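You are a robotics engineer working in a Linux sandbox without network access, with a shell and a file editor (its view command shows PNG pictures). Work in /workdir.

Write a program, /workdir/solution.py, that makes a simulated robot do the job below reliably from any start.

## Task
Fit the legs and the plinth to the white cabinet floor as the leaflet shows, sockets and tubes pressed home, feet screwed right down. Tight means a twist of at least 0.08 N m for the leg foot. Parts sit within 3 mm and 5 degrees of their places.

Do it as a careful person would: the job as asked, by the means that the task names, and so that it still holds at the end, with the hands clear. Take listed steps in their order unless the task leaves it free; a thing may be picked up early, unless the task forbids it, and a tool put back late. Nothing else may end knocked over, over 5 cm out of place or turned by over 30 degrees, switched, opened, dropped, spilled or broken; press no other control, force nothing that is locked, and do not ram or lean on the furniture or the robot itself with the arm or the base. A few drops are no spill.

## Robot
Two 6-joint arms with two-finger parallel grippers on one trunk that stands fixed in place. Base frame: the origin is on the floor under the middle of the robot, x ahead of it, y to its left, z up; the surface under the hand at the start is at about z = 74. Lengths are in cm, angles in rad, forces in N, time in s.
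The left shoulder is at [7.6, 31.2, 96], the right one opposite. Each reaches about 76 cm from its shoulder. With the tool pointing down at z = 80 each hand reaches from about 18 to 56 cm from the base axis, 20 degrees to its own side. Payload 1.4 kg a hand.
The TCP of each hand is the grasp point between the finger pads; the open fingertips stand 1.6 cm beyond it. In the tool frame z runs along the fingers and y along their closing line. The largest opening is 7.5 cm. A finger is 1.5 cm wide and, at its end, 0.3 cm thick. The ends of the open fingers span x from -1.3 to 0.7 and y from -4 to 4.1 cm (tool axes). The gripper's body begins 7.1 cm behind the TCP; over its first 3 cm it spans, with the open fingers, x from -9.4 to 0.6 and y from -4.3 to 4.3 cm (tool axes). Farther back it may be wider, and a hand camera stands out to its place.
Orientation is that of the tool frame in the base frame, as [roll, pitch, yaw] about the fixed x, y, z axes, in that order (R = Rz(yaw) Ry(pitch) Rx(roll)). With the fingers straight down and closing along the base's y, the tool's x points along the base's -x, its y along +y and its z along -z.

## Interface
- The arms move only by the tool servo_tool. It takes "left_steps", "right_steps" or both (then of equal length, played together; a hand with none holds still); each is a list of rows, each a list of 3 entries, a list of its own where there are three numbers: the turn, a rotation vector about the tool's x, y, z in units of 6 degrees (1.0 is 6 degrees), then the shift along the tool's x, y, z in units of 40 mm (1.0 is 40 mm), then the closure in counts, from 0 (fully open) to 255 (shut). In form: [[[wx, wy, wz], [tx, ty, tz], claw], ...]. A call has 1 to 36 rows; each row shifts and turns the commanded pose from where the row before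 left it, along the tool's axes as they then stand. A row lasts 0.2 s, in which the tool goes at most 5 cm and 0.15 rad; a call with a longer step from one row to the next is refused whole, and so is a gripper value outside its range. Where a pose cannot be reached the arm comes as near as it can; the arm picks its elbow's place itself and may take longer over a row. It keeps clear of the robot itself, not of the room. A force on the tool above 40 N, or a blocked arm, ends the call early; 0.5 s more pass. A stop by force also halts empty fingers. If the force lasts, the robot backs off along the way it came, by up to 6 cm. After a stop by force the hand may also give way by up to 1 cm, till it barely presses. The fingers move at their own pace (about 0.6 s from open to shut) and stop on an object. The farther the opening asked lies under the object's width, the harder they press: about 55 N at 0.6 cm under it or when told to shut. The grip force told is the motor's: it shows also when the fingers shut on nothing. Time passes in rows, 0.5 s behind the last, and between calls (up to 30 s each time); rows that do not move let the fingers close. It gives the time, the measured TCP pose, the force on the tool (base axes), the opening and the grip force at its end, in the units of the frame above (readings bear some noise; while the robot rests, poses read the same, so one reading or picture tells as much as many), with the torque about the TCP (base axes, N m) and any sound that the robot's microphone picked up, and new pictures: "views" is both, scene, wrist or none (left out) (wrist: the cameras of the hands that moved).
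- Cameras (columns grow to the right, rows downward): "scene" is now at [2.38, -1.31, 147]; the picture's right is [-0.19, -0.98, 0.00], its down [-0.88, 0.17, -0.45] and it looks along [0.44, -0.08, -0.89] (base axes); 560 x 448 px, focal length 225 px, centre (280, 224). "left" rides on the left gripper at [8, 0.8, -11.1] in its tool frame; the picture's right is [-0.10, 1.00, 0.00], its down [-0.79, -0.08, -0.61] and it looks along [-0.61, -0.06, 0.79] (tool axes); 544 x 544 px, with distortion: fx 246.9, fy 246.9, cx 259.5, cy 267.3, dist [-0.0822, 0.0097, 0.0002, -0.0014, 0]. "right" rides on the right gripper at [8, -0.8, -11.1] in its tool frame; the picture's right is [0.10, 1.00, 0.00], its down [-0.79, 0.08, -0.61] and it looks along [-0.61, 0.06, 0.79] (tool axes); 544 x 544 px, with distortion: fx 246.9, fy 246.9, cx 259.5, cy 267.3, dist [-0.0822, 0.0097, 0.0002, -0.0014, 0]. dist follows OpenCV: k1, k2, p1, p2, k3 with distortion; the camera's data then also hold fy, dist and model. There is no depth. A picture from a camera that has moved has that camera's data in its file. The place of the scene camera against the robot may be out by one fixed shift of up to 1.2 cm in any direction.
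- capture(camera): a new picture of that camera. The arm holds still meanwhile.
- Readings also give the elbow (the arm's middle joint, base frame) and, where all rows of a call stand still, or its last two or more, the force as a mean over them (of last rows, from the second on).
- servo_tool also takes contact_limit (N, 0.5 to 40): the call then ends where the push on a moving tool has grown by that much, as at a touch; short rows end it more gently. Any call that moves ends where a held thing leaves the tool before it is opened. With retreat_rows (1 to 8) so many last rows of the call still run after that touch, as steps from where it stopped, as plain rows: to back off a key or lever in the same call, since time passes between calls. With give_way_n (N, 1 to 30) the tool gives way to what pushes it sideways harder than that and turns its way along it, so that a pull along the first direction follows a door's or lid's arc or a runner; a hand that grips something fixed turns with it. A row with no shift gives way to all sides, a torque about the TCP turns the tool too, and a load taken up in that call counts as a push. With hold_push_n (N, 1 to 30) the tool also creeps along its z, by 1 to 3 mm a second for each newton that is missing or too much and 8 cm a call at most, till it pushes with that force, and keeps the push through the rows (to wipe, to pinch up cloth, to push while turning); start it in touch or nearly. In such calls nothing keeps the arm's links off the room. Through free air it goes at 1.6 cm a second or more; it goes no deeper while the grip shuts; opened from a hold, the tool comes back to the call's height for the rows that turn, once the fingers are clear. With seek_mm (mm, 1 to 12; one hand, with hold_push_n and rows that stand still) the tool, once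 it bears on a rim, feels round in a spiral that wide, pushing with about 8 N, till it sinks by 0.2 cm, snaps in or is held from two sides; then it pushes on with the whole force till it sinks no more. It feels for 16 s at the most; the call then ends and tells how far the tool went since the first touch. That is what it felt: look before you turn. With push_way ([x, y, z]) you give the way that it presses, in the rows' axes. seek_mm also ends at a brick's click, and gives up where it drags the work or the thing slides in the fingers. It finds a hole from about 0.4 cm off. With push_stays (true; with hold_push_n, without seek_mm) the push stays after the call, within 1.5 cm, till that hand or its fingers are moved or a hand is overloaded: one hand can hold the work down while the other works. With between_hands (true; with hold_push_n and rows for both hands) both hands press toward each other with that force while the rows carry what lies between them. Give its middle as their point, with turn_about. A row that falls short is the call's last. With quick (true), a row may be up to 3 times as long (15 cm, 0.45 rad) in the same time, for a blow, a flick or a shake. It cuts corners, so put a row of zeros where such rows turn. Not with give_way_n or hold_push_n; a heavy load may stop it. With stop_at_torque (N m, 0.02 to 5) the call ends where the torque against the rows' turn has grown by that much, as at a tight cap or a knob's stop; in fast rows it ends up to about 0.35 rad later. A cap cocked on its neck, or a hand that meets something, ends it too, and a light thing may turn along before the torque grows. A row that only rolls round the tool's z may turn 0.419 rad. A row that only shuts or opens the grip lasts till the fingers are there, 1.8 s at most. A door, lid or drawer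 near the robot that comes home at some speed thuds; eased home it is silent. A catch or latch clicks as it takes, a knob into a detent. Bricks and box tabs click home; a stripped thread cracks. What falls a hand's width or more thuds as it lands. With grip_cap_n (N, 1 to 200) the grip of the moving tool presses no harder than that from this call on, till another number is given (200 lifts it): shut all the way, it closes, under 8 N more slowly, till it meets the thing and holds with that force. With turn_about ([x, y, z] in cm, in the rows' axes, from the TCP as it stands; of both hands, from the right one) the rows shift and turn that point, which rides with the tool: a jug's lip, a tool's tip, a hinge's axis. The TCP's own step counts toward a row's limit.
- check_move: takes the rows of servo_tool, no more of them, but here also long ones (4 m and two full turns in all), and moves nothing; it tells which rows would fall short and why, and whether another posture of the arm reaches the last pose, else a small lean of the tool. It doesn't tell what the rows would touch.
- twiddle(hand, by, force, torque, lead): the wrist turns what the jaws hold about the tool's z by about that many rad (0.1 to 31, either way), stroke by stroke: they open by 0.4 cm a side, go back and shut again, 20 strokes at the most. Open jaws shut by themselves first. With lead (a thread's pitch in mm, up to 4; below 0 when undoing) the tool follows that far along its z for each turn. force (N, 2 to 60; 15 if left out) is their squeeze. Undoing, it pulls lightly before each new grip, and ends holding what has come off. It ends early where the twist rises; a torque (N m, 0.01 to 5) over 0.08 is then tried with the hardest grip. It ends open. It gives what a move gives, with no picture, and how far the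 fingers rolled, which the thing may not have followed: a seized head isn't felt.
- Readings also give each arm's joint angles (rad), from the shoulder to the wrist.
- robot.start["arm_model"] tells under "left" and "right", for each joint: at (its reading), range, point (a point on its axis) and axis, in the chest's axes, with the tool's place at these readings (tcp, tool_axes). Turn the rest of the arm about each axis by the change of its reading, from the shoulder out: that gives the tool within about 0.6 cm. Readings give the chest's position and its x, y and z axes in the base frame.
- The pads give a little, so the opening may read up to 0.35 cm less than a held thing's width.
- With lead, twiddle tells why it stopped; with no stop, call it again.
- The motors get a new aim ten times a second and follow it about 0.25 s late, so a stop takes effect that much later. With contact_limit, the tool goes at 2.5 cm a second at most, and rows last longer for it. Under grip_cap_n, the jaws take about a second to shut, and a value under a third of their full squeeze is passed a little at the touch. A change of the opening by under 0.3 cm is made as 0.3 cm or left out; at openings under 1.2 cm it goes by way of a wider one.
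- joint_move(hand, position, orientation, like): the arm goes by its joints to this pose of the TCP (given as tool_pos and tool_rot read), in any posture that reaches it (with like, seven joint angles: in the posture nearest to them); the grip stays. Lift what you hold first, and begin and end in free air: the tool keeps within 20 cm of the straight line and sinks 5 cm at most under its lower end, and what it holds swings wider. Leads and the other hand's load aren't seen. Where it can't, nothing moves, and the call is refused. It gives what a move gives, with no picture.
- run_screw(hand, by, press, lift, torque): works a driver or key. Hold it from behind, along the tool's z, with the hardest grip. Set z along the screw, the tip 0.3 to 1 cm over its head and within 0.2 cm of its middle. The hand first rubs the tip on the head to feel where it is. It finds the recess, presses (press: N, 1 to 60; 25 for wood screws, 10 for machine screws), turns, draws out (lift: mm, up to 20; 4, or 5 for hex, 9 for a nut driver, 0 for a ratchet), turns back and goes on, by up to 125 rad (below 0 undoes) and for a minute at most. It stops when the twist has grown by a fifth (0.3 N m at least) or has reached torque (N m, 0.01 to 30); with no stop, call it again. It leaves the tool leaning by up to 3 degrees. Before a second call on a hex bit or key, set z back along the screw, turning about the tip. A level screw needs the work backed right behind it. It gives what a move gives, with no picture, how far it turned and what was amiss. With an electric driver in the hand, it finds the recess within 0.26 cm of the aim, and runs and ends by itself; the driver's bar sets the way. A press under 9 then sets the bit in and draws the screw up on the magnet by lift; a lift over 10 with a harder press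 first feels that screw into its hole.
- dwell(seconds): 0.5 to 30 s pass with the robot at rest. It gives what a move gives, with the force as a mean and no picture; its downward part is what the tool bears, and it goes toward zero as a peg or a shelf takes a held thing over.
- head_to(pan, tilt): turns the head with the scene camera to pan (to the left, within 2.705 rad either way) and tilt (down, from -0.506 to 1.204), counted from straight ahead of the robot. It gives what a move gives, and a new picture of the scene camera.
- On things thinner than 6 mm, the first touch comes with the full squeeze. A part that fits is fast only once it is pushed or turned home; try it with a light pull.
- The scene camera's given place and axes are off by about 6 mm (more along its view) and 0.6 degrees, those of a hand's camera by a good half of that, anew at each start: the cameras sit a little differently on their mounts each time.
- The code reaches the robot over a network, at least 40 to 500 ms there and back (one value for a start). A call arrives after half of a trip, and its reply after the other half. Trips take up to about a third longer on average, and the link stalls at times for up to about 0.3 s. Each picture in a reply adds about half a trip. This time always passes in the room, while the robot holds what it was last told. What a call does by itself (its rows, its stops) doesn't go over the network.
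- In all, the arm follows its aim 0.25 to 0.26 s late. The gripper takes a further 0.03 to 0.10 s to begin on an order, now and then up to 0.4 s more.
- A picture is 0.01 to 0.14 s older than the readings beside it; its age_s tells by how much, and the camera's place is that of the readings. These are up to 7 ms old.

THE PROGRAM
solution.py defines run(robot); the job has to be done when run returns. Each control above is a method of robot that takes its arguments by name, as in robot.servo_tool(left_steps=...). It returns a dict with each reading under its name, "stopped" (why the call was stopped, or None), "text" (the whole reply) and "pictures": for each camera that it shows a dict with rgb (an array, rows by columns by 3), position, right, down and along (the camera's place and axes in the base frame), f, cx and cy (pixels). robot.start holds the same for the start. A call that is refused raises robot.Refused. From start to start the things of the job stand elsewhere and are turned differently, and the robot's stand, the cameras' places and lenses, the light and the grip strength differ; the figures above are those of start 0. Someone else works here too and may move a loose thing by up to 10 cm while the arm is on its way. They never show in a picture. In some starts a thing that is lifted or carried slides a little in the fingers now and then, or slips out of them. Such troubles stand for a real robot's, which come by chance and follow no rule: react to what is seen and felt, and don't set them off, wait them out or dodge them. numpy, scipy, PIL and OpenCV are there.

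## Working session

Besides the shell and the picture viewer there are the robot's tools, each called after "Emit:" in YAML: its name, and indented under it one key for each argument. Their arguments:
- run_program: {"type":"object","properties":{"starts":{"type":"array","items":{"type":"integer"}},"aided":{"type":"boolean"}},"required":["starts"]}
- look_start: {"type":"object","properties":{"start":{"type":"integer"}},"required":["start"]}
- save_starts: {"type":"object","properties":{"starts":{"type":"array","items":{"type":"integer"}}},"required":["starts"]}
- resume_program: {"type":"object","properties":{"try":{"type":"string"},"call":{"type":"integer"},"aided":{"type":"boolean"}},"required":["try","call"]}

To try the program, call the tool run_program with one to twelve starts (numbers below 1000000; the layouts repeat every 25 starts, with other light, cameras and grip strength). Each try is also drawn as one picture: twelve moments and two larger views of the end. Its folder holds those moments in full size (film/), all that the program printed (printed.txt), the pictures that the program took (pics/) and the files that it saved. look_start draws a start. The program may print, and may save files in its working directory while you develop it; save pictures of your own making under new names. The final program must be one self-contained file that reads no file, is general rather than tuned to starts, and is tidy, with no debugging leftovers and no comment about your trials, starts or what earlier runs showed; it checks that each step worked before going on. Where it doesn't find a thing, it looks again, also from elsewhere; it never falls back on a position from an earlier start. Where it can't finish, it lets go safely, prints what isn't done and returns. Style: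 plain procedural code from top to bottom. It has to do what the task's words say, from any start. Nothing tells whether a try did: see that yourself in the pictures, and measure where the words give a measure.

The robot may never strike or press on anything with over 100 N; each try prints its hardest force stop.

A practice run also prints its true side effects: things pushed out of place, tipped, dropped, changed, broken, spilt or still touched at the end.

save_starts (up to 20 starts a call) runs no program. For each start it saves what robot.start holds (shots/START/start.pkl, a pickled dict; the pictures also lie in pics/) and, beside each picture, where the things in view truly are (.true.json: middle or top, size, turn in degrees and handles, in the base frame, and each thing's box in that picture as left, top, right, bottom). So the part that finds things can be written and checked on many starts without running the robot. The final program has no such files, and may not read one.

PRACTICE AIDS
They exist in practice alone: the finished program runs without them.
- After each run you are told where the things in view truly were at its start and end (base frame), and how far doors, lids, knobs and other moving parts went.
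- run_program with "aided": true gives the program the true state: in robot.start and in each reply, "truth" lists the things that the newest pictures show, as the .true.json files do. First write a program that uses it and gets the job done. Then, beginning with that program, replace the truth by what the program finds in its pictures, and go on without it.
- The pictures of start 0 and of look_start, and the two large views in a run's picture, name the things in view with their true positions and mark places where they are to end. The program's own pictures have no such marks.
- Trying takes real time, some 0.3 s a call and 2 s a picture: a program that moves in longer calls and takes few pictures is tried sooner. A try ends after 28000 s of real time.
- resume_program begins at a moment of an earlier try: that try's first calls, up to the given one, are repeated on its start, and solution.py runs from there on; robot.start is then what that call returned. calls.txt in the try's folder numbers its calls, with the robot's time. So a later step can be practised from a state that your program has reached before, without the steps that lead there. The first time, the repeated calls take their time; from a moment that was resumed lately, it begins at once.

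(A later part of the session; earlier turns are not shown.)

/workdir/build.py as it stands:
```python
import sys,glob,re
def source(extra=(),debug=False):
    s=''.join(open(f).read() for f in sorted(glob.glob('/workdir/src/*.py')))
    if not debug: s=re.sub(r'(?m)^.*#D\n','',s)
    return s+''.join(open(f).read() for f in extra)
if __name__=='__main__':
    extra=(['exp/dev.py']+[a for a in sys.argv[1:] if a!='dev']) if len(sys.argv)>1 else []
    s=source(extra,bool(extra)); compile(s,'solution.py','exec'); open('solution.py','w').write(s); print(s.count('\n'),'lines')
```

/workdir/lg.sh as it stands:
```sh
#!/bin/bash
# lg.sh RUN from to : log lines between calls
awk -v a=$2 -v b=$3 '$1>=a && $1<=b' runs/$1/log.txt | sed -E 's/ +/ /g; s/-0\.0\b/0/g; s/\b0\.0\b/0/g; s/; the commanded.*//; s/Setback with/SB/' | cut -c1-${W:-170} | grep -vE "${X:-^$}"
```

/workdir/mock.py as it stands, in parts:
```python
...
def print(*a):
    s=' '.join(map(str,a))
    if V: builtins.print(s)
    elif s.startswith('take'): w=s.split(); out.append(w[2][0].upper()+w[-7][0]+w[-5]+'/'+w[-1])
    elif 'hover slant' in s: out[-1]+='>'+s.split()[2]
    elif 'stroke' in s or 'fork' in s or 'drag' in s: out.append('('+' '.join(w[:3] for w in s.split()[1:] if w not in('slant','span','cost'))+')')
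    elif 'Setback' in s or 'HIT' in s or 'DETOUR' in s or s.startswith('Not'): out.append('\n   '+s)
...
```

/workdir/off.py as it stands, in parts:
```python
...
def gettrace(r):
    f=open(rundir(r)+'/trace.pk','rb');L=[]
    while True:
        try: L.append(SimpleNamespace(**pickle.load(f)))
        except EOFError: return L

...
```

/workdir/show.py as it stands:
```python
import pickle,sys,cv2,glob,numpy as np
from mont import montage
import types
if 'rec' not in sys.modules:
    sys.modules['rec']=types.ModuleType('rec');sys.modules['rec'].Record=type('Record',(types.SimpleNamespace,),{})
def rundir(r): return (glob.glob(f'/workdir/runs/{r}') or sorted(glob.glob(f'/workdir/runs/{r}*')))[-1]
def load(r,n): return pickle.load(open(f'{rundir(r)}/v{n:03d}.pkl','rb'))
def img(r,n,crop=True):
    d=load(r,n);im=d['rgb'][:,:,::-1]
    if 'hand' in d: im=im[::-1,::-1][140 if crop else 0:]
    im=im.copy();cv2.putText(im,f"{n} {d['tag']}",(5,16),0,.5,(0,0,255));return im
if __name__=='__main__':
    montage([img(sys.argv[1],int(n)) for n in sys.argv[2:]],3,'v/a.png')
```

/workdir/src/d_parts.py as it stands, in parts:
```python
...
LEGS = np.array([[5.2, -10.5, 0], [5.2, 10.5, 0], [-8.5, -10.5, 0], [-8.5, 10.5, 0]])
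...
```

Emit:
run_program:
  starts: [0,1,3,9,12,16,18,20]
  aided: true

```text
start 0: the program ran to its end; ended at 2007 s after 706 calls; force stops 0; side effects: none; picture: runs/028_start0/film.png
truly, at the start (base frame, cm): plinth clip middle [67.3, -37.7, 75.7], turned -117.0 degrees; plinth clip middle [34.7, -61.4, 75.7], turned -113.0 degrees; plinth board middle [49.0, -55.6, 78.9], turned -180.0 degrees; leg socket middle [41.7, 8.3, 75.6], turned 178.0 degrees; leg tube middle [70.8, 8.7, 75.6], turned 13.0 degrees; leg foot middle [72.2, -48.5, 75.7], turned 37.0 degrees; leg socket middle [34.6, 26.9, 75.6], turned 19.0 degrees; leg tube middle [67.5, 18.6, 75.6], turned -112.0 degrees; leg foot middle [56.1, -46.9, 75.7], turned 102.0 degrees; leg socket middle [51.9, 7.0, 75.6], turned -13.0 degrees; leg tube middle [55.0, 23.0, 75.6], turned -106.0 degrees; leg foot middle [29.0, -32.9, 75.7], turned -47.0 degrees; leg socket middle [44.9, 24.3, 75.6], turned 9.0 degrees; leg tube middle [54.9, 40.8, 75.6], turned 173.0 degrees; leg foot middle [56.0, -35.0, 75.7], turned 52.0 degrees
truly, at the end (base frame, cm): plinth clip middle [55.3, -24.5, 79.7], turned -90.0 degrees; plinth clip middle [55.4, -3.5, 79.7], turned -90.0 degrees; plinth board middle [58.5, -14.1, 80.7], turned -90.0 degrees; leg socket middle [54.7, -24.5, 76.4], turned 180.0 degrees; leg tube middle [41.0, -24.6, 80.4], turned -129.0 degrees; leg foot middle [41.0, -3.6, 84.2], turned 37.0 degrees; leg socket middle [41.0, -24.5, 76.5], turned 0.0 degrees; leg tube middle [41.0, -3.5, 80.4], turned -61.0 degrees; leg foot middle [41.0, -24.6, 84.2], turned 139.0 degrees; leg socket middle [54.7, -3.5, 76.4], turned 0.0 degrees; leg tube middle [54.7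, -24.5, 80.4], turned -116.0 degrees; leg foot middle [54.7, -24.5, 84.1], turned -145.0 degrees; leg socket middle [41.0, -3.5, 76.5], turned 0.0 degrees; leg tube middle [54.7, -3.5, 80.4], turned 145.0 degrees; leg foot middle [54.7, -3.5, 84.1], turned 75.0 degrees

start 1: the program ran to its end; ended at 1845 s after 644 calls; force stops 0; side effects: none; picture: runs/028_start1/film.png
truly, at the start (base frame, cm): plinth clip middle [26.3, -24.5, 75.7], turned 168.0 degrees; plinth clip middle [62.9, -19.6, 75.7], turned 139.0 degrees; plinth board middle [44.0, -40.6, 78.9], turned -180.0 degrees; leg socket middle [34.1, 27.4, 75.6], turned -88.0 degrees; leg tube middle [57.1, 24.6, 75.6], turned 61.0 degrees; leg foot middle [52.3, -27.6, 75.7], turned 95.0 degrees; leg socket middle [33.7, 36.8, 75.6], turned -104.0 degrees; leg tube middle [59.0, 29.6, 75.6], turned 27.0 degrees; leg foot middle [43.5, -51.1, 75.7], turned -95.0 degrees; leg socket middle [45.2, 22.4, 75.6], turned 109.0 degrees; leg tube middle [50.8, 38.2, 75.6], turned 94.0 degrees; leg foot middle [27.0, -14.1, 75.7], turned 9.0 degrees; leg socket middle [42.7, 35.8, 75.6], turned 163.0 degrees; leg tube middle [59.5, 41.7, 75.6], turned 76.0 degrees; leg foot middle [46.3, -26.0, 75.7], turned -154.0 degrees; cabinet floor middle [44.5, 1.0, 74.9], turned -90.0 degrees
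truly, at the end (base frame, cm): plinth clip middle [50.4, 11.5, 79.7], turned -90.0 degrees; plinth clip middle [50.4, -9.5, 79.7], turned -90.0 degrees; plinth board middle [53.6, 0.9, 80.7], turned -90.0 degrees; leg socket middle [36.0, -9.5, 76.5], turned -90.0 degrees; leg tube middle [49.6, 11.5, 80.4], turned 26.0 degrees; leg foot middle [49.7, -9.5, 84.1], turned 29.0 degrees; leg socket middle [49.7, -9.5, 76.4], turned -90.0 degrees; leg tube middle [35.9, 11.5, 80.4], turned -171.0 degrees; leg foot middle [36.0, -9.5, 84.2], turned -95.0 degrees; leg socket middle [35.9, 11.5, 76.5], turned 90.0 degrees; leg tube middle [49.7, -9.5, 80.4], turned 76.0 degrees; leg foot middle [49.6, 11.5, 84.1], turned 73.0 degrees; leg socket middle [49.6, 11.5, 76.4], turned 90.0 degrees; leg tube middle [36.0, -9.5, 80.4], turned 60.0 degrees; leg foot middle [35.9, 11.5, 84.2], turned -165.0 degrees; white swatch middle [32.0, -91.0, 74.9], turned -86.0 degrees

start 3: the program ran to its end; ended at 1957 s after 710 calls; force stops 0; side effects: none; picture: runs/028_start3/film.png
truly, at the start (base frame, cm): plinth clip middle [54.0, -37.7, 75.7], turned 24.0 degrees; plinth clip middle [61.5, -47.1, 75.7], turned -69.0 degrees; plinth board middle [44.0, -55.6, 78.9], turned -180.0 degrees; leg socket middle [30.3, 10.0, 75.6], turned 58.0 degrees; leg tube middle [62.8, 10.0, 75.6], turned 45.0 degrees; leg foot middle [48.5, -47.2, 75.7], turned -168.0 degrees; leg socket middle [30.4, 19.7, 75.6], turned -94.0 degrees; leg tube middle [54.0, 9.6, 75.6], turned -73.0 degrees; leg foot middle [26.7, -41.8, 75.7], turned -33.0 degrees; leg socket middle [45.6, 13.5, 75.6], turned 176.0 degrees; leg tube middle [57.0, 19.7, 75.6], turned 150.0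 degrees; leg foot middle [26.9, -35.1, 75.7], turned 170.0 degrees; leg socket middle [41.1, 24.2, 75.6], turned 96.0 degrees; leg tube middle [43.7, 35.2, 75.6], turned -57.0 degrees; leg foot middle [52.5, -64.9, 75.7], turned -64.0 degrees; cabinet floor middle [44.5, -14.0, 74.9], turned -90.0 degrees
truly, at the end (base frame, cm): plinth clip middle [50.4, -24.5, 79.7], turned -90.0 degrees; plinth clip middle [50.4, -3.5, 79.7], turned -90.0 degrees; plinth board middle [53.5, -13.8, 80.7], turned -90.0 degrees; leg socket middle [49.7, -24.5, 76.5], turned 0.0 degrees; leg tube middle [36.0, -3.5, 80.4], turned -164.0 degrees; leg foot middle [49.7, -24.5, 84.2], turned -85.0 degrees; leg socket middle [36.0, -24.5, 76.4], turned -90.0 degrees; leg tube middle [49.7, -3.5, 80.4], turned -150.0 degrees; leg foot middle [36.0, -3.5, 84.2], turned -165.0 degrees; leg socket middle [36.0, -3.5, 76.5], turned 180.0 degrees; leg tube middle [36.0, -24.5, 80.4], turned -96.0 degrees; leg foot middle [36.0, -24.5, 84.1], turned 163.0 degrees; leg socket middle [49.7, -3.5, 76.4], turned 0.0 degrees; leg tube middle [49.7, -24.5, 80.4], turned 135.0 degrees; leg foot middle [49.7, -3.5, 84.1], turned -40.0 degrees

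start 9: the program ran to its end; ended at 2195 s after 721 calls; force stops 0; side effects: none; picture: runs/028_start9/film.png
truly, at the start (base frame, cm): plinth clip middle [65.4, -40.3, 75.7], turned 51.0 degrees; plinth clip middle [44.6, -41.8, 75.7], turned 25.0 degrees; plinth board middle [39.0, -55.6, 78.9], turned -180.0 degrees; leg socket middle [28.3, 13.4, 75.6], turned -162.0 degrees; leg tube middle [51.8, 9.6, 78.2], turned -71.0 degrees; leg foot middle [34.5, -32.7, 75.7], turned 150.0 degrees; leg socket middle [28.0, 26.4, 75.6], turned 20.0 degrees; leg tube middle [47.8, 15.1, 78.2], turned -90.0 degrees; leg foot middle [35.4, -46.4, 76.5], turned -90.0 degrees; leg socket middle [37.7, 9.9, 75.6], turned 56.0 degrees; leg tube middle [48.1, 24.1, 75.6], turned -116.0 degrees; leg foot middle [22.1, -30.9, 75.7], turned 22.0 degrees; leg socket middle [38.8, 26.2, 75.6], turned -65.0 degrees; leg tube middle [34.5, 36.4, 75.6], turned -42.0 degrees; leg foot middle [27.6, -46.4, 76.5], turned -90.0 degrees; cabinet floor middle [39.5, -14.0, 74.9], turned -90.0 degrees
truly, at the end (base frame, cm): plinth clip middle [45.3, -3.4, 79.7], turned -84.0 degrees; plinth clip middle [45.3, -24.5, 79.7], turned -88.0 degrees; plinth board middle [48.9, -3.6, 80.6], turned -93.0 degrees; leg socket middle [44.7, -24.5, 76.5], turned 0.0 degrees; leg tube middle [31.0, -3.5, 80.4], turned 60.0 degrees; leg foot middle [44.7, -24.5, 84.2], turned 120.0 degrees; leg socket middle [44.7, -3.5, 76.5], turned -180.0 degrees; leg tube middle [44.7, -24.5, 80.4], turned 117.0 degrees; leg foot middle [31.0, -24.5, 84.1], turned -81.0 degrees; leg socket middle [31.0, -24.5, 76.4], turned 0.0 degrees; leg tube middle [31.0, -24.5, 80.4],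 turned 61.0 degrees; leg foot middle [44.6, -3.5, 84.2], turned 19.0 degrees; leg socket middle [31.0, -3.5, 76.4], turned -90.0 degrees; leg tube middle [44.6, -3.5, 80.4], turned 180.0 degrees; leg foot middle [31.0, -3.5, 84.1], turned -90.0 degrees; cabinet floor middle [39.5, -14.0, 74.9], turned -90.0 degrees

start 12: the program ran to its end; ended at 2257 s after 714 calls; force stops 0; side effects: none; picture: runs/028_start12/film.png
truly, at the start (base frame, cm): plinth clip middle [24.0, -69.2, 75.7], turned -102.0 degrees; plinth clip middle [53.8, -50.0, 75.7], turned -2.0 degrees; plinth board middle [39.0, -60.6, 78.9], turned -180.0 degrees; leg socket middle [23.7, 10.1, 75.6], turned 55.0 degrees; leg tube middle [49.9, 6.0, 75.6], turned -160.0 degrees; leg foot middle [45.1, -39.1, 75.7], turned 79.0 degrees; leg socket middle [27.2, 27.0, 75.6], turned -30.0 degrees; leg tube middle [51.0, 14.0, 75.6], turned 13.0 degrees; leg socket middle [37.7, 4.6, 75.6], turned -177.0 degrees; leg tube middle [60.4, 22.8, 75.6], turned -167.0 degrees; leg foot middle [32.9, -38.5, 75.7], turned -140.0 degrees; leg socket middle [43.8, 24.1, 75.6], turned 106.0 degrees; leg tube middle [46.0, 32.4, 75.6], turned 24.0 degrees; leg foot middle [22.4, -24.5, 75.7], turned 86.0 degrees; cabinet floor middle [39.5, -19.0, 74.9], turned -90.0 degrees
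truly, at the end (base frame, cm): plinth clip middle [46.6, -28.9, 80.6], turned -89.0 degrees; plinth clip middle [45.3, -8.5, 79.7], turned -88.0 degrees; plinth board middle [35.3, -19.8, 80.5], turned -90.0 degrees; leg socket middle [44.7, -8.5, 76.4], turned 0.0 degrees; leg tube middle [30.9, -29.5, 80.4], turned -112.0 degrees; leg foot middle [47.0, -28.4, 85.0], turned 159.0 degrees; leg socket middle [30.9, -29.5, 76.5], turned 180.0 degrees; leg tube middle [46.1, -28.9, 81.4], turned -99.0 degrees; leg foot middle [30.9, -29.5, 84.2], turned 102.0 degrees; leg socket middle [45.1, -29.4, 77.6], turned 2.0 degrees; leg tube middle [30.9, -8.5, 80.4], turned 121.0 degrees; leg foot middle [30.9, -8.5, 84.2], turned -105.0 degrees; leg socket middle [30.9, -8.5, 76.5], turned 90.0 degrees; leg tube middle [44.7, -8.5, 80.4], turned 75.0 degrees; leg foot middle [44.7, -8.5, 84.1], turned -174.0 degrees; cabinet floor middle [39.5, -19.0, 74.9], turned -90.0 degrees

start 16: the program ran to its end; ended at 2726 s after 1046 calls; force stops 0; side effects: none; picture: runs/028_start16/film.png
truly, at the start (base frame, cm): plinth clip middle [57.7, -36.9, 75.7], turned 148.0 degrees; plinth clip middle [77.2, -39.4, 75.7], turned -82.0 degrees; plinth board middle [54.0, -55.6, 78.9], turned -180.0 degrees; leg socket middle [42.4, 10.3, 75.6], turned 149.0 degrees; leg tube middle [69.7, 7.6, 75.6], turned -18.0 degrees; leg foot middle [50.4, -38.6, 76.5], turned -90.0 degrees; leg socket middle [40.5, 22.5, 75.6], turned -159.0 degrees; leg tube middle [72.3, 21.2, 75.6], turned 78.0 degrees; leg foot middle [36.0, -12.4, 75.7], turned -106.0 degrees; leg socket middle [57.6, 6.9, 75.6], turned -120.0 degrees; leg tube middle [54.7, 19.5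, 75.6], turned -167.0 degrees; leg foot middle [36.5, -35.5, 75.7], turned -171.0 degrees; leg socket middle [49.4, 27.5, 75.6], turned 176.0 degrees; leg tube middle [55.8, 32.4, 75.6], turned 113.0 degrees; leg foot middle [56.0, -48.1, 75.7], turned 108.0 degrees
truly, at the end (base frame, cm): plinth clip middle [60.2, -24.5, 79.7], turned -90.0 degrees; plinth clip middle [60.4, -3.4, 79.8], turned -91.0 degrees; plinth board middle [63.5, -13.9, 80.7], turned -91.0 degrees; leg socket middle [59.7, -24.5, 76.5], turned 90.0 degrees; leg tube middle [46.0, -24.4, 80.4], turned -91.0 degrees; leg foot middle [46.0, -3.4, 84.2], turned -75.0 degrees; leg socket middle [46.0, -24.4, 76.4], turned 180.0 degrees; leg tube middle [46.0, -3.4, 80.4], turned 165.0 degrees; leg foot middle [59.7, -3.3, 84.2], turned -88.0 degrees; leg socket middle [46.0, -3.4, 76.5], turned 180.0 degrees; leg tube middle [59.6, -24.5, 80.4], turned 109.0 degrees; leg foot middle [46.0, -24.4, 84.1], turned 91.0 degrees; leg socket middle [59.7, -3.5, 76.5], turned 90.0 degrees; leg tube middle [59.7, -3.4, 80.5], turned 128.0 degrees; leg foot middle [59.6, -24.5, 84.2], turned 100.0 degrees

start 18: the program ran to its end; ended at 2310 s after 776 calls; force stops 0; side effects: none; picture: runs/028_start18/film.png
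truly, at the start (base frame, cm): plinth clip middle [31.6, -7.7, 75.7], turned 80.0 degrees; plinth clip middle [70.2, -33.7, 75.7], turned -145.0 degrees; plinth board middle [49.0, -40.6, 78.9], turned -180.0 degrees; leg socket middle [37.6, 25.8, 75.6], turned 21.0 degrees; leg tube middle [55.5, 21.4, 75.6], turned 115.0 degrees; leg foot middle [58.3, -23.3, 75.7], turned -155.0 degrees; leg socket middle [36.9, 38.8, 75.6], turned 39.0 degrees; leg tube middle [61.9, 29.1, 75.6], turned -173.0 degrees; leg foot middle [70.8, -22.2, 75.7], turned 10.0 degrees; leg socket middle [46.9, 28.0, 75.6], turned -93.0 degrees; leg tube middle [50.5, 43.6, 75.6], turned 163.0 degrees; leg foot middle [31.2, -15.4, 75.7], turned -20.0 degrees; leg socket middle [48.2, 36.1, 75.6], turned -90.0 degrees; leg tube middle [65.2, 50.9, 75.6], turned 55.0 degrees; leg foot middle [31.3, -34.3, 75.7], turned -84.0 degrees; cabinet floor middle [49.5, 1.0, 74.9], turned -90.0 degrees
truly, at the end (base frame, cm): plinth clip middle [55.3, -9.5, 79.7], turned -90.0 degrees; plinth clip middle [55.5, 11.5, 79.7], turned -91.0 degrees; plinth board middle [58.5, 1.0, 80.7], turned -91.0 degrees; leg socket middle [41.0, 11.5, 76.5], turned 0.0 degrees; leg tube middle [41.0, -9.5, 80.4], turned -66.0 degrees; leg foot middle [54.7, -9.5, 84.1], turned -117.0 degrees; leg socket middle [41.0, -9.5, 76.4], turned -90.0 degrees; leg tube middle [41.0, 11.5, 80.4], turned 128.0 degrees; leg foot middle [41.0, 11.5, 84.2], turned 3.0 degrees; leg socket middle [54.7, -9.5, 76.4], turned 180.0 degrees; leg tube middle [54.7, -9.5, 80.4], turned 149.0 degrees; leg foot middle [54.7, 11.5, 84.1], turned 58.0 degrees; leg socket middle [54.7, 11.5, 76.4], turned -90.0 degrees; leg tube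 middle [54.7, 11.5, 80.4], turned 90.0 degrees; leg foot middle [41.0, -9.5, 84.1], turned -97.0 degrees; white swatch middle [37.0, -91.0, 74.9], turned -86.0 degrees

start 20: the program ran to its end; ended at 3605 s after 1100 calls; force stops 0; side effects: none; picture: runs/028_start20/film.png
truly, at the start (base frame, cm): plinth clip middle [30.2, -39.3, 75.7], turned -160.0 degrees; plinth clip middle [68.4, -26.4, 75.7], turned -1.0 degrees; plinth board middle [49.0, -50.6, 78.9], turned -180.0 degrees; leg socket middle [36.2, 20.0, 75.6], turned -90.0 degrees; leg tube middle [59.4, 12.0, 75.6], turned -33.0 degrees; leg foot middle [56.9, -33.3, 75.7], turned -72.0 degrees; leg socket middle [34.4, 30.8, 75.6], turned 87.0 degrees; leg tube middle [68.4, 13.0, 75.6], turned 59.0 degrees; leg foot middle [35.9, -28.6, 75.8], turned 113.0 degrees; leg socket middle [47.0, 14.9, 75.6], turned -82.0 degrees; leg tube middle [73.1, 24.1, 75.6], turned 140.0 degrees; leg foot middle [66.8, -41.8, 75.7], turned -145.0 degrees; leg socket middle [56.2, 24.4, 75.6], turned -54.0 degrees; leg tube middle [60.7, 33.4, 75.6], turned 173.0 degrees; leg foot middle [41.3, -61.7, 75.7], turned -23.0 degrees
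truly, at the end (base frame, cm): plinth clip middle [55.9, -19.1, 80.6], turned -89.0 degrees; plinth clip middle [56.0, 1.5, 80.1], turned -87.0 degrees; plinth board middle [59.3, -8.7, 80.8], turned -91.0 degrees; leg socket middle [54.8, -19.4, 77.3], turned -90.0 degrees; leg tube middle [55.3, 1.4, 80.8], turned -146.0 degrees; leg foot middle [55.8, 1.4, 84.5], turned -50.0 degrees; leg socket middle [40.9, -19.6, 76.5], turned 0.0 degrees; leg tube middle [40.9, 1.4, 80.4], turned -173.0 degrees; leg foot middle [40.9, -19.6, 84.2], turned 99.0 degrees; leg socket middle [41.0, 1.4, 76.5], turned -90.0 degrees; leg tube middle [40.9, -19.6, 80.4], turned -105.0 degrees; leg foot middle [40.9, 1.4, 84.2], turned -146.0 degrees; leg socket middle [54.8, 1.4, 76.9], turned 0.0 degrees; leg tube middle [55.2, -19.1, 81.4], turned 93.0 degrees; leg foot middle [55.6, -18.7, 85.1], turned -41.0 degrees; cabinet floor middle [49.4, -9.1, 74.9], turned -90.0 degrees
```

```bash
cd /workdir; cat sb.sh; ./sb.sh 028 | cut -c1-170; for s in 0 1 3 9 12 16 18 20; do tail -1 runs/028_start$s/log.txt | cut -c1-100; done
```

```text
#!/bin/bash
# setbacks of a run, condensed
for d in `ls -d runs/$1* | sort -V`; do echo "== $d"; [ -f $d/log.txt ] && grep -E "Setback|Not done|All parts|Error|SURVEY v[0-9]{1,2} " $d/log.txt | sed -E 's/Setback with (leg |plinth )?//; s/; the commanded.*//; s/a move was stopped: //; s/(SURVEY.*\]) \[\(.*/\1/; s/(Not done: [^,]*).*/\1/' | uniq -c -f2 | sed -E 's/^ +1 /  /; s/ +/ /g' | cut -c1-${W:-150}; done
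== runs/028_start0
 45 169 SURVEY v20 [4, 4, 2, 4, 1] mouth [2.23 3.05 2.79 4.68]
 706 2006 All parts are fitted.
== runs/028_start1
 45 153 SURVEY v21 [4, 4, 2, 4, 1] mouth [2.61 0.72 3.99 1.33]
 47 159 socket 1: the leg socket is not where it was
 57 185 SURVEY v26 [4, 4, 2, 4, 1] mouth [0.72 5.31 1.33 1.61]
 444 1211 foot 2: the leg foot does not get tight
 644 1845 All parts are fitted.
== runs/028_start3
 41 151 SURVEY v19 [4, 4, 2, 4, 1] mouth [2.87 2.67 2.16 1.09]
 77 245 socket 3: the leg socket is not where it was
 84 266 SURVEY v28 [2, 4, 2, 4, 1] mouth [2.87 2.67 2.16 1.09]
 206 557 tube 3: the leg tube does not sit on its seat
 2 229 618 tube 3: the leg tube has not gone home
 676 1869 board 1: the plinth does not hang in its place
 710 1957 All parts are fitted.
== runs/028_start9
 45 173 SURVEY v20 [4, 4, 2, 4, 1] mouth [3. 1.89 5.21 8.46]
 100 309 socket 3: the leg socket is not where it was
 109 339 SURVEY v31 [2, 4, 2, 4, 1] mouth [3. 1.89 5.21 3.09]
 158 463 tube 1: the fingers missed the leg tube
 171 510 SURVEY v43 [0, 4, 2, 4, 1] mouth [ 3. 3.01 5.56 -0. ]
 241 698 tube 4: the leg tube is not where it was
 254 734 SURVEY v60 [0, 1, 2, 4, 1] mouth [3.08]
 641 1927 board 1: the plinth slipped from the hands
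 4 658 1986 board 1: the plinth board is not where it was
 2 710 2160 board 1: there is no plinth board that can be taken
 if DEV.calls > DEV.limit or DEV.setbacks > DEV.most: raise RuntimeError('dev limit')
 RuntimeError: dev limit
== runs/028_start12
 37 152 SURVEY v17 [4, 4, 2, 4, 1] mouth [3.75 1.95 2.53 2.88]
 195 573 tube 4: the leg tube is not where it was
 209 614 SURVEY v48 [0, 1, 2, 4, 1] mouth [3.14]
 265 767 clip 2: the plinth clip is not where it was
 275 798 SURVEY v62 [0, 0, 1, 4, 1] mouth []
 637 2018 board 1: the plinth is not where it should be
 7 651 2065 board 1: there is no plinth board that can be taken
 if DEV.calls > DEV.limit or DEV.setbacks > DEV.most: raise RuntimeError('dev limit')
 RuntimeError: dev limit
== runs/028_start16
 39 149 SURVEY v18 [4, 4, 2, 4, 1] mouth [ 0.27 2.31 4.41 -0. ]
 316 788 tube 3: the leg tube does not sit on its seat
 2 335 827 tube 3: the leg tube has not gone home
 382 932 SURVEY v65 [0, 1, 2, 4, 1] mouth [-2.86]
 437 1072 SURVEY v77 [0, 0, 1, 4, 1] mouth []
 452 1112 SURVEY v82 [0, 0, 1, 4, 1] mouth []
 814 2022 foot 2: the leg foot does not get tight
 1046 2726 All parts are fitted.
== runs/028_start18
 41 160 SURVEY v19 [4, 4, 2, 4, 1] mouth [2.05 2.62 1.64 5.09]
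 776 2310 All parts are fitted.
== runs/028_start20
 41 159 SURVEY v19 [4, 4, 2, 4, 1] mouth [1. 1.26 0.7 1.57]
 296 842 SURVEY v57 [0, 0, 1, 4, 1] mouth []
 741 2264 board 1: the plinth does not hang in its place
 2 869 2772 board 1: a plinth clip does not face the plinth's side
 if DEV.calls > DEV.limit or DEV.setbacks > DEV.most: raise RuntimeError('dev limit')
 RuntimeError: dev limit
 706 2006 All parts are fitted.
 644 1845 All parts are fitted.
 710 1957 All parts are fitted.


1046 2726 All parts are fitted.
 776 2310 All parts are fitted.
```

```bash
cd /workdir && cat src/l_plinth.py
```

```text
# ---------------------------------------------------------------- the plinth
# One hand can't hold the plinth upright as far out as its place. So it is first stood between
# the legs; there each hand pinches one end, askew.

PLINTH_SEAT = shift([8.55, 0, PLINTH.home])
PLINTH_STANDS = shift([[x, 0, FLOOR_TOP] for x in (-3, -2, -1)])
SLOTS = np.array([[0, 10.5, 4], [0, -10.5, 4]])
LEG_HEIGHT = FOOT.home + FOOT.height - FLOOR_TOP


def clip_yaw(clip):
    """Look from both sides how far a clip is turned on its tube."""
    poses, views = seats(CLIP, clip.seat) @ turn(Z, np.arange(0, 360, 3) * DEG), []
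    for _ in range(3):
        sides = np.array([-Y, Y]) @ clip.pose[:3, :3].T
        look_at(spot(clip.pose, [3.2, 0, 2.5]) + 1.6 * sides, unit(sides + 1.3 * Z), 14, views, 2)
        signs = [part_signs(view, [clip]) for view in views]
        edges = [(edge_maps(view, *cells(view, middle(clip))[::-1].astype(int)), view.unexplained) for view in views]
        best = best_match(views, signs, CLIP, poses, CELL, edges)
        print(f'  clip {clip.seat} v{DEV.n - 1} {len(views)} yaw {np.arctan2(best.pose[1, 0], best.pose[0, 0]) / DEG:.0f} merit {best.merit:.1f}', versus(CLIP, best.pose))  #D
        if best.merit > 10:
            break
    clip.pose = max(poses, key=lambda pose: pose[:3, 0] @ best.pose[:3, 0])
    return np.arctan2(clip.pose[1, 0], clip.pose[0, 0])


def plan_nudge(clip, yaw):
    """The arm, and the poses of its shut fingers, that push a clip's tab round toward the plinth's side."""
    side, tube = np.sign(yaw), shift(LEGS[clip.seat])
    goal = make_thing(CLIP, clip.pose @ turn(Z, -side * min(abs(yaw), 50 * DEG)))
    tips = spot(tube @ turn(Z, yaw + side * np.linspace(55 * DEG, 15 * DEG - min(abs(yaw), 50 * DEG), 40)), [3.2, 0, 6.4])
    heading, slant, roll = (a.ravel() * DEG for a in np.meshgrid(range(-120, 121, 10), range(0, 76, 5), range(0, 360, 15)))
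    hands = turn(Z, heading) @ turn(Y, -slant) @ turn(Z, roll) @ DOWN @ shift([0.1, 0, -1.45])
    best = Record(cost=np.inf)
    for arm in job.arms:
        costs = sum(joint_strain(arm, shift(tip) @ hands) for tip in (tips[0] + HOVER * Z, tips[0], tips[-1]))
        costs = with_crowding(costs + slant ** 2 + parked(arm), arm, shift(tips[0]) @ hands, 0, job.things + job.bench)
        for tip in tips[[15, 30]]:
            costs = with_crowding(costs, arm, shift(tip) @ hands, 0, all_but(clip))
        if costs.min() < best.cost:
            best = Record(cost=costs.min(), arm=arm, poses=shift(tips) @ hands[costs.argmin()])
    if np.isinf(best.cost):
        raise Setback("the fingertips don't reach the clip's tab")
    gaps = arm_gaps(best.arm, posture(best.arm, best.poses, -0.1), 0, [goal])[0]
    print(f'  nudge {best.arm.name} cost {best.cost:.1f} z', best.poses[0][:3, 2], 'y', best.poses[0][:3, 1], np.argmax(gaps <= max(gaps.min(), 0)))  #D
    return best.arm, best.poses[:1 + np.argmax(gaps <= max(gaps.min(), 0))]


def square_clip(clip):
    """A clip is free to turn on its tube; see that its tab faces the plinth's place."""
    for _ in range(8):
        yaw = clip_yaw(clip)
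        if abs(yaw) < 10 * DEG:
            return
        arm, poses = plan_nudge(clip, yaw)
        arm.claw = closure(0)
        travel(arm, shift(HOVER * Z) @ poses[0], rest=0)
        land(arm, poses[0], height=HOVER)
        follow(arm, posture(arm, poses[::-2][::-1], -0.1))
        follow(arm, posture(arm, poses[:-13:-4], -0.1), rest=0)
        follow(arm, upward_path(arm, HOVER), rest=0)
    raise Setback("a plinth clip does not face the plinth's side")


def plan_pinch(arm, plinth):
    """Choose how a hand takes its end of the plinth: as squarely as its reach allows."""
    heading, slant = (a.ravel() * DEG for a in np.meshgrid(np.arange(0, 46, 2.5), np.arange(40, 76, 5)))
    depth = (PLINTH.high[0] * np.sin(heading) + 1.1) / np.cos(heading)
    widths = PLINTH.high[0] * np.cos(heading) + depth * np.sin(heading)
    grasps = (shift(np.outer(arm.side * (15 - depth), Y) + 6.5 * Z) @ turn(Z, arm.side * (heading - 90 * DEG))
              @ shift(np.outer(arm.side * widths / 2, Y)) @ turn(Y, -slant) @ DOWN @ shift([0.85, 0, -1.6]))
    places = np.array([plinth.pose, shift(X) @ PLINTH_SEAT, PLINTH_SEAT])
    costs = strain(arm, places[:, None] @ grasps, LEG_HEIGHT + 1.5).mean(0) + (heading / (20 * DEG)) ** 2
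    for place in places[::2]:
        costs = with_crowding(costs, arm, place @ grasps, widths + 0.8, all_but(plinth))
    if np.isinf(costs.min()):
        raise Setback(f"the {arm.name} hand can't reach the end of the plinth")
    print(f'  fork {arm.name} {heading[costs.argmin()] / DEG:.0f} {slant[costs.argmin()] / DEG:.0f} cost {costs.min():.1f}')  #D
    arm.grip, arm.width = inv(grasps[costs.argmin()]), widths[costs.argmin()]


def joined(poses):
    """The plinth's pose from two, each of which is right at one slot."""
    left, right = map(spot, poses, SLOTS)
    along = unit(left - right)
    front = unit(np.cross(along, sum(poses)[:3, 2]))
    return frame(front, along, np.cross(front, along), (left + right) / 2) @ shift(-SLOTS.mean(0))


def see_plinth(plinth):
    """Set the plinth's pose by what each hand's camera shows of its own end."""
    poses, shares = zip(*(fit(hand_view(arm), PLINTH, plinth.pose, spread([0.3, 0.25, 0.3], [1, 2, 1]), [plinth])
                          for arm in job.arms))
    print(f'    see v{DEV.n - 1}', np.array(shares), mmdeg(step_to(plinth.pose, joined(poses))), 'seat', mmdeg(step_to(PLINTH_SEAT, joined(poses))), versus(PLINTH, joined(poses)))  #D
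    if min(shares) < 0.35:
        job.things.remove(plinth)
        raise Setback("the plinth is not where it should be")
    plinth.pose = joined(poses)


def regrip(plinth):
    """See how the plinth sits in both hands."""
    see_plinth(plinth)
    for arm in job.arms:
        arm.grip = inv(tool_pose(arm)) @ plinth.pose


def bear(plinth, pose, rows, **options):
    """Carry the plinth in both hands straight to a pose."""
    poses = nudged(plinth.pose, np.outer(eased(rows), step_to(plinth.pose, pose)))
    paths = {arm: posture(arm, poses @ inv(arm.grip), -0.1) for arm in job.arms}
    if any(np.isnan(path).any() for path in paths.values()):
        raise Setback("a pose is out of reach")
    follow_together(paths, **options)
    if min(arm.opening for arm in job.arms) < 1:
        job.things.remove(plinth)
        raise Setback("the plinth slipped from the hands")
    plinth.pose = joined([load_pose(arm) for arm in job.arms])
    plinth_note(plinth, pose)  #D
    if options.get("picture"):
        regrip(plinth)


def off_seat(plinth):
    return apply(plinth.pose, SLOTS) - apply(PLINTH_SEAT, SLOTS)


def hook_on(plinth):
    """Draw the plinth's back against the tabs and let its slots down on them; tells whether they went on."""
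    for aside, pull in [(0, 0.4), (0, 0.7), (0.25, 0.55), (-0.25, 0.55), (0, 1.0)]:
        entry = shift([0, aside, PLINTH.entry]) @ PLINTH_SEAT @ turn(Y, -2 * DEG)
        bear(plinth, shift([1.2, 0, 2.4]) @ entry, 12, picture=True)
        bear(plinth, shift([0.7, 0, 1.2]) @ entry, 4)
        bear(plinth, shift([-pull, 0, 1.0]) @ entry, 5, rest=1)
        bear(plinth, shift([-pull, 0, -1.3]) @ entry, 8, rest=1, picture=True)
        if np.all(off_seat(plinth)[:, ::2] < [0.4, PLINTH.entry - 0.5]):
            return True
        bear(plinth, shift(1.2 * Z) @ entry, 6, rest=1)
    return False


def let_down(plinth):
    """Lower the hooked plinth onto the cabinet floor, midway in the play of its slots."""
    aside = 0
    for _ in range(4):
        bear(plinth, shift([0, aside, 0.8]) @ PLINTH_SEAT, 4, rest=1)
        bear(plinth, shift([0, aside, -0.6]) @ PLINTH_SEAT, 6, rest=1, picture=True)
        if abs(plinth.pose[1, 3]) < 0.12 and off_seat(plinth)[:, 2].max() < 0.2:
            break
        aside -= 0.8 * plinth.pose[1, 3]


def hang_plinth(plinth):
    for arm in sorted(job.arms, key=parked):
        plan_pinch(arm, plinth)
        arm.claw = closure(arm.width + 1.5)
        take_up_command(arm)
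        follow(arm, route(arm, posture(arm, shift(1.3 * HOVER * Z) @ plinth.pose @ inv(arm.grip), 0)))
    see_plinth(plinth)
    stand = plinth.pose
    for arm in job.arms:
        land(arm, stand @ inv(arm.grip), height=HOVER)
    job.squeeze = 20
    for arm in job.arms:
        arm.claw = closure(0)
    play({arm: [arm.command] * 5 for arm in job.arms}, picture=True)
    regrip(plinth)
    for arm in job.arms:
        arm.thrust = PLINTH.weight / 2 * Z - 4 * arm.side * Y
    way = [shift((LEG_HEIGHT + 1.5) * Z) @ pose for pose in (stand, shift(1.2 * X) @ PLINTH_SEAT)]
    for pose in way:
        bear(plinth, pose, 16, picture=True)
    hooked = hook_on(plinth)
    if hooked:
        let_down(plinth)
    for pose in [] if hooked else way[::-1] + [shift(-0.3 * Z) @ stand]:
        bear(plinth, pose, 16, picture=True)
    for arm in job.arms:
        arm.thrust = 0
    play({arm: [arm.motor] * 2 for arm in job.arms})
    for arm in job.arms:
        arm.claw = closure(arm.opening + 0.8)
    play({arm: [arm.command] * 3 for arm in job.arms})
    job.squeeze = 200
    follow_together({arm: upward_path(arm, 1.3 * HOVER) for arm in job.arms}, picture=True)
    see_plinth(plinth)
    if np.any(abs(off_seat(plinth)) > [0.35, 0.25, 0.3]):
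        raise Setback("the plinth does not hang in its place")
    plinth.seat, plinth.fast = 0, True


def fit_plinth():
    if not any(abs(middle(plinth)[:2]).max() < 12 for plinth in loose(PLINTH)):
        put_down(*bring(PLINTH, PLINTH_STANDS))
    for leg in range(CLIP.count):
        square_clip(seated(CLIP, leg))
    hang_plinth(loose(PLINTH)[0])
```

```bash
cd /workdir && W=190 ./lg.sh 028_start9 600 660; echo; W=190 ./lg.sh 028_start12 590 652
```

```text
 607 1824 clip 0 v123 2 yaw 0 merit 18.4 <-0.5 2.0 0 y-88 t0/0>
 611 1835 clip 1 v125 2 yaw 18 merit 15.3 <0.2 -2.0 0 y-76 t0/0>
 611 1835 nudge left cost 4.6 z [ 0.14 -0.81 -0.57] y [ 0.8 0.43 -0.41] 28
 624 1880 clip 1 v127 2 yaw 6 merit 18.1 <-0.5 0.7 0 y-84 t0/0>
 624 1880 fork right 7 40 cost 1.1
 626 1888 fork left 2 40 cost 0.8
 630 1898 see v129 [0.57 0.63] [1.4 -3.2 -4.5 | -0.5 -0.1 0.5] seat [-114.1 -3.2 -4.5 | -0.5 -0.1 0.5] <0.8 7.3 -4.5 y-90 t0/0>
 635 1910 see v131 [0.56 0.66] [-0.6 -3.7 2.5 | 0.3 0 0.1] seat [-114.7 -6.9 -2.0 | -0.1 -0.2 0.6] <0.1 3.3 -2.0 y-89 t0/0>
 636 1915 bear [-2.86 -0.32 12.85] [-2.1 0.7 -1.9 | 0.2 0.3 -2.4] [1.48, 1.61] [3.3, -5.0]
 636 1915 see v133 [0.75 0.66] [0.2 -1.2 -1.4 | 0.3 0.2 1.0] seat [-115.9 -3.7 107.3 | 0 0.4 -0.9] <0.4 1.2 -3.8 y-91 t1/0>
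 637 1920 bear [ 9.75 0. 13.3 ] [1.6 1.6 -1.1 | 0.3 -0.1 -1.5] [1.46, 1.56] [8.3, -1.2]
 637 1920 see v135 [0.7 0.59] [0.5 -2.6 2.1 | -0.9 0.3 0.5] seat [14.1 -1.0 116.0 | -0.6 0.2 -1.0] <0.3 -1.5 -2.0 y-91 t1/1>
 638 1923 STOP 14 stopped in row 5 (left hand): the held thing left the tool
 641 1927 SB plinth board 1: the plinth slipped from the hands
 655 1973 take plinth board [13. 1. 5.] right slant 5 moves 1 cost 7
 658 1986 close v139 0.27 cover -0.96 cal 0 0.75 1 [0.4 0.2 0 | 0 0 -2.4] <14.4 -36.0 -18.0 y-94 t1/0>
 658 1986 SB plinth board 1: the plinth board is not where it was

 599 1894 clip 0 v123 2 yaw 168 merit -4.1 <-9.4 -3.6 -6.0 y-95 t7/0>
 603 1909 clip 0 v125 4 yaw 168 merit -10.7 <-9.4 -3.6 -6.0 y-95 t7/0>
 607 1919 clip 0 v127 6 yaw 168 merit -16.6 <-9.4 -3.6 -6.0 y-95 t7/0>
 607 1919 nudge right cost 77.4 z [ 0.26 -0. -0.97] y [ 0.97 -0. 0.26] 31
 618 1952 clip 0 v129 2 yaw 36 merit 1.0 <-13.7 -2.2 -9.0 y-89 t16/0>
 622 1962 clip 0 v131 4 yaw 3 merit 5.6 <-10.5 -3.7 -9.0 y-89 t16/0>
 622 1962 clip 0 v131 4 yaw 3 merit 5.6 <-10.5 -3.7 -9.0 y-89 t16/0>
 626 1978 clip 1 v133 2 yaw 9 merit 7.4 <-1.6 3.0 0 y-88 t0/0>
 631 1999 clip 1 v135 4 yaw 0 merit 12.1 <0.5 0 0 y-88 t0/0>
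 631 1999 fork left 5 40 cost 1.0
 633 2008 fork right 15 40 cost 1.6
 637 2018 see v137 [0.4 0.23] [-0.5 -2.6 -1.8 | -0.7 -2.1 0.6] seat [-116.0 -2.6 -1.8 | -0.7 -2.1 0.6] <14.2 6.0 0.4 y-90 t20/2>
 637 2018 SB plinth board 1: the plinth is not where it should be
 651 2065 SB plinth board 1: there is no plinth board that can be taken
```

```bash
cd /workdir; W=190 ./lg.sh 028_start12 570 599; cat > watch.py <<'EOF'
# when did the truth of a seated part change? usage: watch.py RUN
import sys
exec(open('off.py').read())
r=sys.argv[1];F=load(r,2)['F'];last={}
for t in gettrace(r):
    for o in t.truth or []:
        c=np.array(o['centre'])-F
        if o['name'] in('leg socket',) and norm((LEGS-c)[:,:2],axis=1).min()<1.5 and c[2]<4.5:
            k=(o['name'],norm((LEGS-c)[:,:2],axis=1).argmin());val=(round(c[2],1),o['tilt'])
            if k not in last or abs(last[k][0]-val[0])>.15 or abs(last[k][1]-val[1])>1.5:
                print(t.call,k,val,t.by[-4:]);last[k]=val
    if 'pop' in t.text or 'crack' in t.text or 'thud' in t.text: print(t.call,[l for l in t.text.split('\n') if 'heard' in l],t.by[-4:])
EOF
python3 watch.py 028_start12 | cut -c1-170; echo; python3 watch.py 028_start20 | cut -c1-170; grep -n "heard" runs/028*/log.txt
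```

```text
 573 1810 clip 0 v117 2 yaw 15 merit -0.2 <-0.7 2.7 0 y-79 t0/0>
 573 1810 clip 0 v117 2 yaw 15 merit -0.2 <-0.7 2.7 0 y-79 t0/0>
 573 1810 clip 0 v117 2 yaw 15 merit -0.2 <-0.7 2.7 0 y-79 t0/0>
 573 1810 nudge right cost 4.3 z [ 0. -0.5 -0.87] y [ 0.71 0.61 -0.35] 23
 584 1846 clip 0 v119 2 yaw -9 merit -2.4 <2.4 1.0 -3.0 y-101 t5/0>
 588 1857 clip 0 v121 4 yaw -12 merit 12.3 <2.4 2.6 -3.0 y-101 t5/0>
 588 1857 nudge right cost 3.4 z [ 0.12 0.7 -0.71] y [ 0.79 -0.5 -0.35] 26
 599 1894 clip 0 v123 2 yaw 168 merit -4.1 <-9.4 -3.6 -6.0 y-95 t7/0>
48 ('leg socket', np.int64(0)) (np.float64(4.0), 1) ['feel_in', 'land', 'follow', 'follow_together']
49 ('leg socket', np.int64(0)) (np.float64(3.4), 0) ['set_socket', 'feel_in', 'land', 'send']
52 ('leg socket', np.int64(0)) (np.float64(3.7), 1) ['feel_in', 'land', 'follow', 'follow_together']
53 ('leg socket', np.int64(0)) (np.float64(3.3), 0) ['set_socket', 'feel_in', 'land', 'send']
56 ('leg socket', np.int64(0)) (np.float64(3.9), 0) ['feel_in', 'land', 'follow', 'follow_together']
57 ('leg socket', np.int64(0)) (np.float64(3.4), 0) ['set_socket', 'feel_in', 'land', 'send']
60 ('leg socket', np.int64(0)) (np.float64(3.8), 0) ['feel_in', 'land', 'follow', 'follow_together']
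61 ('leg socket', np.int64(0)) (np.float64(3.3), 0) ['set_socket', 'feel_in', 'land', 'send']
62 ('leg socket', np.int64(0)) (np.float64(2.9), 0) ['set_socket', 'feel_in', 'push', 'send']
64 ('leg socket', np.int64(0)) (np.float64(3.2), 0) ['set_socket', 'feel_in', 'follow', 'follow_together']
66 ('leg socket', np.int64(0)) (np.float64(4.1), 0) ['feel_in', 'land', 'follow', 'follow_together']
67 ('leg socket', np.int64(0)) (np.float64(3.4), 0) ['set_socket', 'feel_in', 'land', 'send']
70 ('leg socket', np.int64(0)) (np.float64(4.1), 0) ['feel_in', 'land', 'follow', 'follow_together']
71 ('leg socket', np.int64(0)) (np.float64(3.3), 0) ['set_socket', 'feel_in', 'land', 'send']
72 ('leg socket', np.int64(0)) (np.float64(3.0), 0) ['set_socket', 'feel_in', 'push', 'send']
73 ('leg socket', np.int64(0)) (np.float64(2.4), 0) ['press_in_grip', 'press', 'push', 'send']
85 ('leg socket', np.int64(1)) (np.float64(4.1), 1) ['feel_in', 'land', 'follow', 'follow_together']
86 ('leg socket', np.int64(1)) (np.float64(3.5), 0) ['set_socket', 'feel_in', 'land', 'send']
87 ('leg socket', np.int64(1)) (np.float64(2.9), 0) ['set_socket', 'feel_in', 'push', 'send']
88 ('leg socket', np.int64(1)) (np.float64(2.4), 0) ['press_in_grip', 'press', 'push', 'send']
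100 ('leg socket', np.int64(2)) (np.float64(4.0), 0) ['feel_in', 'land', 'follow', 'follow_together']
101 ('leg socket', np.int64(2)) (np.float64(3.3), 0) ['set_socket', 'feel_in', 'land', 'send']
102 ('leg socket', np.int64(2)) (np.float64(2.9), 1) ['set_socket', 'feel_in', 'push', 'send']
103 ('leg socket', np.int64(2)) (np.float64(2.5), 1) ['press_in_grip', 'press', 'push', 'send']
116 ('leg socket', np.int64(3)) (np.float64(3.8), 1) ['feel_in', 'land', 'follow', 'follow_together']
117 ('leg socket', np.int64(3)) (np.float64(3.3), 2) ['set_socket', 'feel_in', 'land', 'send']
118 ('leg socket', np.int64(3)) (np.float64(3.0), 2) ['set_socket', 'feel_in', 'push', 'send']
119 ('leg socket', np.int64(3)) (np.float64(2.5), 1) ['press_in_grip', 'press', 'push', 'send']
582 ('leg socket', np.int64(0)) (np.float64(2.7), 5) ['look_at', 'travel', 'follow', 'follow_together']
597 ('leg socket', np.int64(0)) (np.float64(3.0), 7) ['look_at', 'travel', 'follow', 'follow_together']
612 ('leg socket', np.int64(0)) (np.float64(3.4), 17) ['fit_plinth', 'square_clip', 'follow', 'follow_together']
613 ('leg socket', np.int64(0)) (np.float64(3.2), 11) ['fit_plinth', 'square_clip', 'follow', 'follow_together']
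614 ('leg socket', np.int64(0)) (np.float64(3.2), 9) ['fit_plinth', 'square_clip', 'follow', 'follow_together']
616 ('leg socket', np.int64(0)) (np.float64(3.6), 16) ['look_at', 'travel', 'follow', 'follow_together']

52 ('leg socket', np.int64(0)) (np.float64(4.1), 0) ['feel_in', 'land', 'follow', 'follow_together']
53 ('leg socket', np.int64(0)) (np.float64(3.4), 1) ['set_socket', 'feel_in', 'land', 'send']
56 ('leg socket', np.int64(0)) (np.float64(3.7), 0) ['feel_in', 'land', 'follow', 'follow_together']
57 ('leg socket', np.int64(0)) (np.float64(3.4), 0) ['set_socket', 'feel_in', 'land', 'send']
58 ('leg socket', np.int64(0)) (np.float64(2.8), 0) ['set_socket', 'feel_in', 'push', 'send']
59 ('leg socket', np.int64(0)) (np.float64(2.4), 0) ['press_in_grip', 'press', 'push', 'send']
72 ('leg socket', np.int64(1)) (np.float64(4.1), 1) ['feel_in', 'land', 'follow', 'follow_together']
73 ('leg socket', np.int64(1)) (np.float64(3.3), 0) ['set_socket', 'feel_in', 'land', 'send']
74 ('leg socket', np.int64(1)) (np.float64(3.0), 3) ['set_socket', 'feel_in', 'push', 'send']
75 ('leg socket', np.int64(1)) (np.float64(2.6), 2) ['press_in_grip', 'press', 'push', 'send']
106 ('leg socket', np.int64(2)) (np.float64(4.4), 1) ['hold_over', 'travel', 'follow', 'follow_together']
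107 ('leg socket', np.int64(2)) (np.float64(3.4), 1) ['feel_in', 'land', 'follow', 'follow_together']
108 ('leg socket', np.int64(2)) (np.float64(3.6), 1) ['feel_in', 'land', 'follow', 'follow_together']
109 ('leg socket', np.int64(2)) (np.float64(3.4), 0) ['set_socket', 'feel_in', 'land', 'send']
112 ('leg socket', np.int64(2)) (np.float64(3.6), 1) ['feel_in', 'land', 'follow', 'follow_together']
113 ('leg socket', np.int64(2)) (np.float64(3.4), 0) ['set_socket', 'feel_in', 'land', 'send']
116 ('leg socket', np.int64(2)) (np.float64(3.7), 0) ['feel_in', 'land', 'follow', 'follow_together']
117 ('leg socket', np.int64(2)) (np.float64(3.4), 0) ['set_socket', 'feel_in', 'land', 'send']
120 ('leg socket', np.int64(2)) (np.float64(3.9), 0) ['feel_in', 'land', 'follow', 'follow_together']
121 ('leg socket', np.int64(2)) (np.float64(3.5), 0) ['set_socket', 'feel_in', 'land', 'send']
125 ('leg socket', np.int64(2)) (np.float64(3.9), 1) ['feel_in', 'land', 'follow', 'follow_together']
126 ('leg socket', np.int64(2)) (np.float64(3.6), 1) ['set_socket', 'feel_in', 'land', 'send']
127 ('leg socket', np.int64(2)) (np.float64(3.0), 1) ['set_socket', 'feel_in', 'push', 'send']
128 ('leg socket', np.int64(2)) (np.float64(2.5), 1) ['press_in_grip', 'press', 'push', 'send']
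140 ('leg socket', np.int64(3)) (np.float64(4.1), 1) ['feel_in', 'land', 'follow', 'follow_together']
141 ('leg socket', np.int64(3)) (np.float64(3.4), 1) ['set_socket', 'feel_in', 'land', 'send']
144 ('leg socket', np.int64(3)) (np.float64(4.1), 1) ['feel_in', 'land', 'follow', 'follow_together']
145 ('leg socket', np.int64(3)) (np.float64(3.4), 0) ['set_socket', 'feel_in', 'land', 'send']
148 ('leg socket', np.int64(3)) (np.float64(4.2), 0) ['feel_in', 'land', 'follow', 'follow_together']
149 ('leg socket', np.int64(3)) (np.float64(3.3), 0) ['set_socket', 'feel_in', 'land', 'send']
150 ('leg socket', np.int64(3)) (np.float64(2.9), 0) ['set_socket', 'feel_in', 'push', 'send']
151 ('leg socket', np.int64(3)) (np.float64(2.5), 0) ['press_in_grip', 'press', 'push', 'send']
203 ('leg socket', np.int64(1)) (np.float64(2.4), 0) ['press_in_grip', 'press', 'push', 'send']
766 ('leg socket', np.int64(1)) (np.float64(2.5), 2) ['look_at', 'travel', 'follow', 'follow_together']
821 ('leg socket', np.int64(1)) (np.float64(2.5), 0) ['fit_plinth', 'square_clip', 'follow', 'follow_together']
889 ('leg socket', np.int64(1)) (np.float64(2.6), 2) ['look_at', 'travel', 'follow', 'follow_together']
932 ('leg socket', np.int64(1)) (np.float64(2.8), 8) ['look_at', 'travel', 'follow', 'follow_together']
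1017 ('leg socket', np.int64(0)) (np.float64(3.3), 13) ['look_at', 'travel', 'follow', 'follow_together']
1041 ('leg socket', np.int64(0)) (np.float64(3.3), 15) ['fit_plinth', 'square_clip', 'follow', 'follow_together']
1042 ('leg socket', np.int64(0)) (np.float64(3.2), 10) ['fit_plinth', 'square_clip', 'follow', 'follow_together']
1043 ['heard: pop'] ['fit_plinth', 'square_clip', 'follow', 'follow_together']
1045 ('leg socket', np.int64(0)) (np.float64(3.7), 9) ['look_at', 'travel', 'follow', 'follow_together']
1045 ['heard: pop'] ['look_at', 'travel', 'follow', 'follow_together']
1055 ('leg socket', np.int64(0)) (np.float64(3.6), 7) ['fit_plinth', 'square_clip', 'follow', 'follow_together']
1058 ('leg socket', np.int64(0)) (np.float64(3.6), 9) ['look_at', 'travel', 'follow', 'follow_together']
1071 ('leg socket', np.int64(0)) (np.float64(3.3), 7) ['look_at', 'travel', 'follow', 'follow_together']
runs/028_start20/log.txt:335:1043 3401       heard: pop
runs/028_start20/log.txt:336:1045 3408       heard: pop
```

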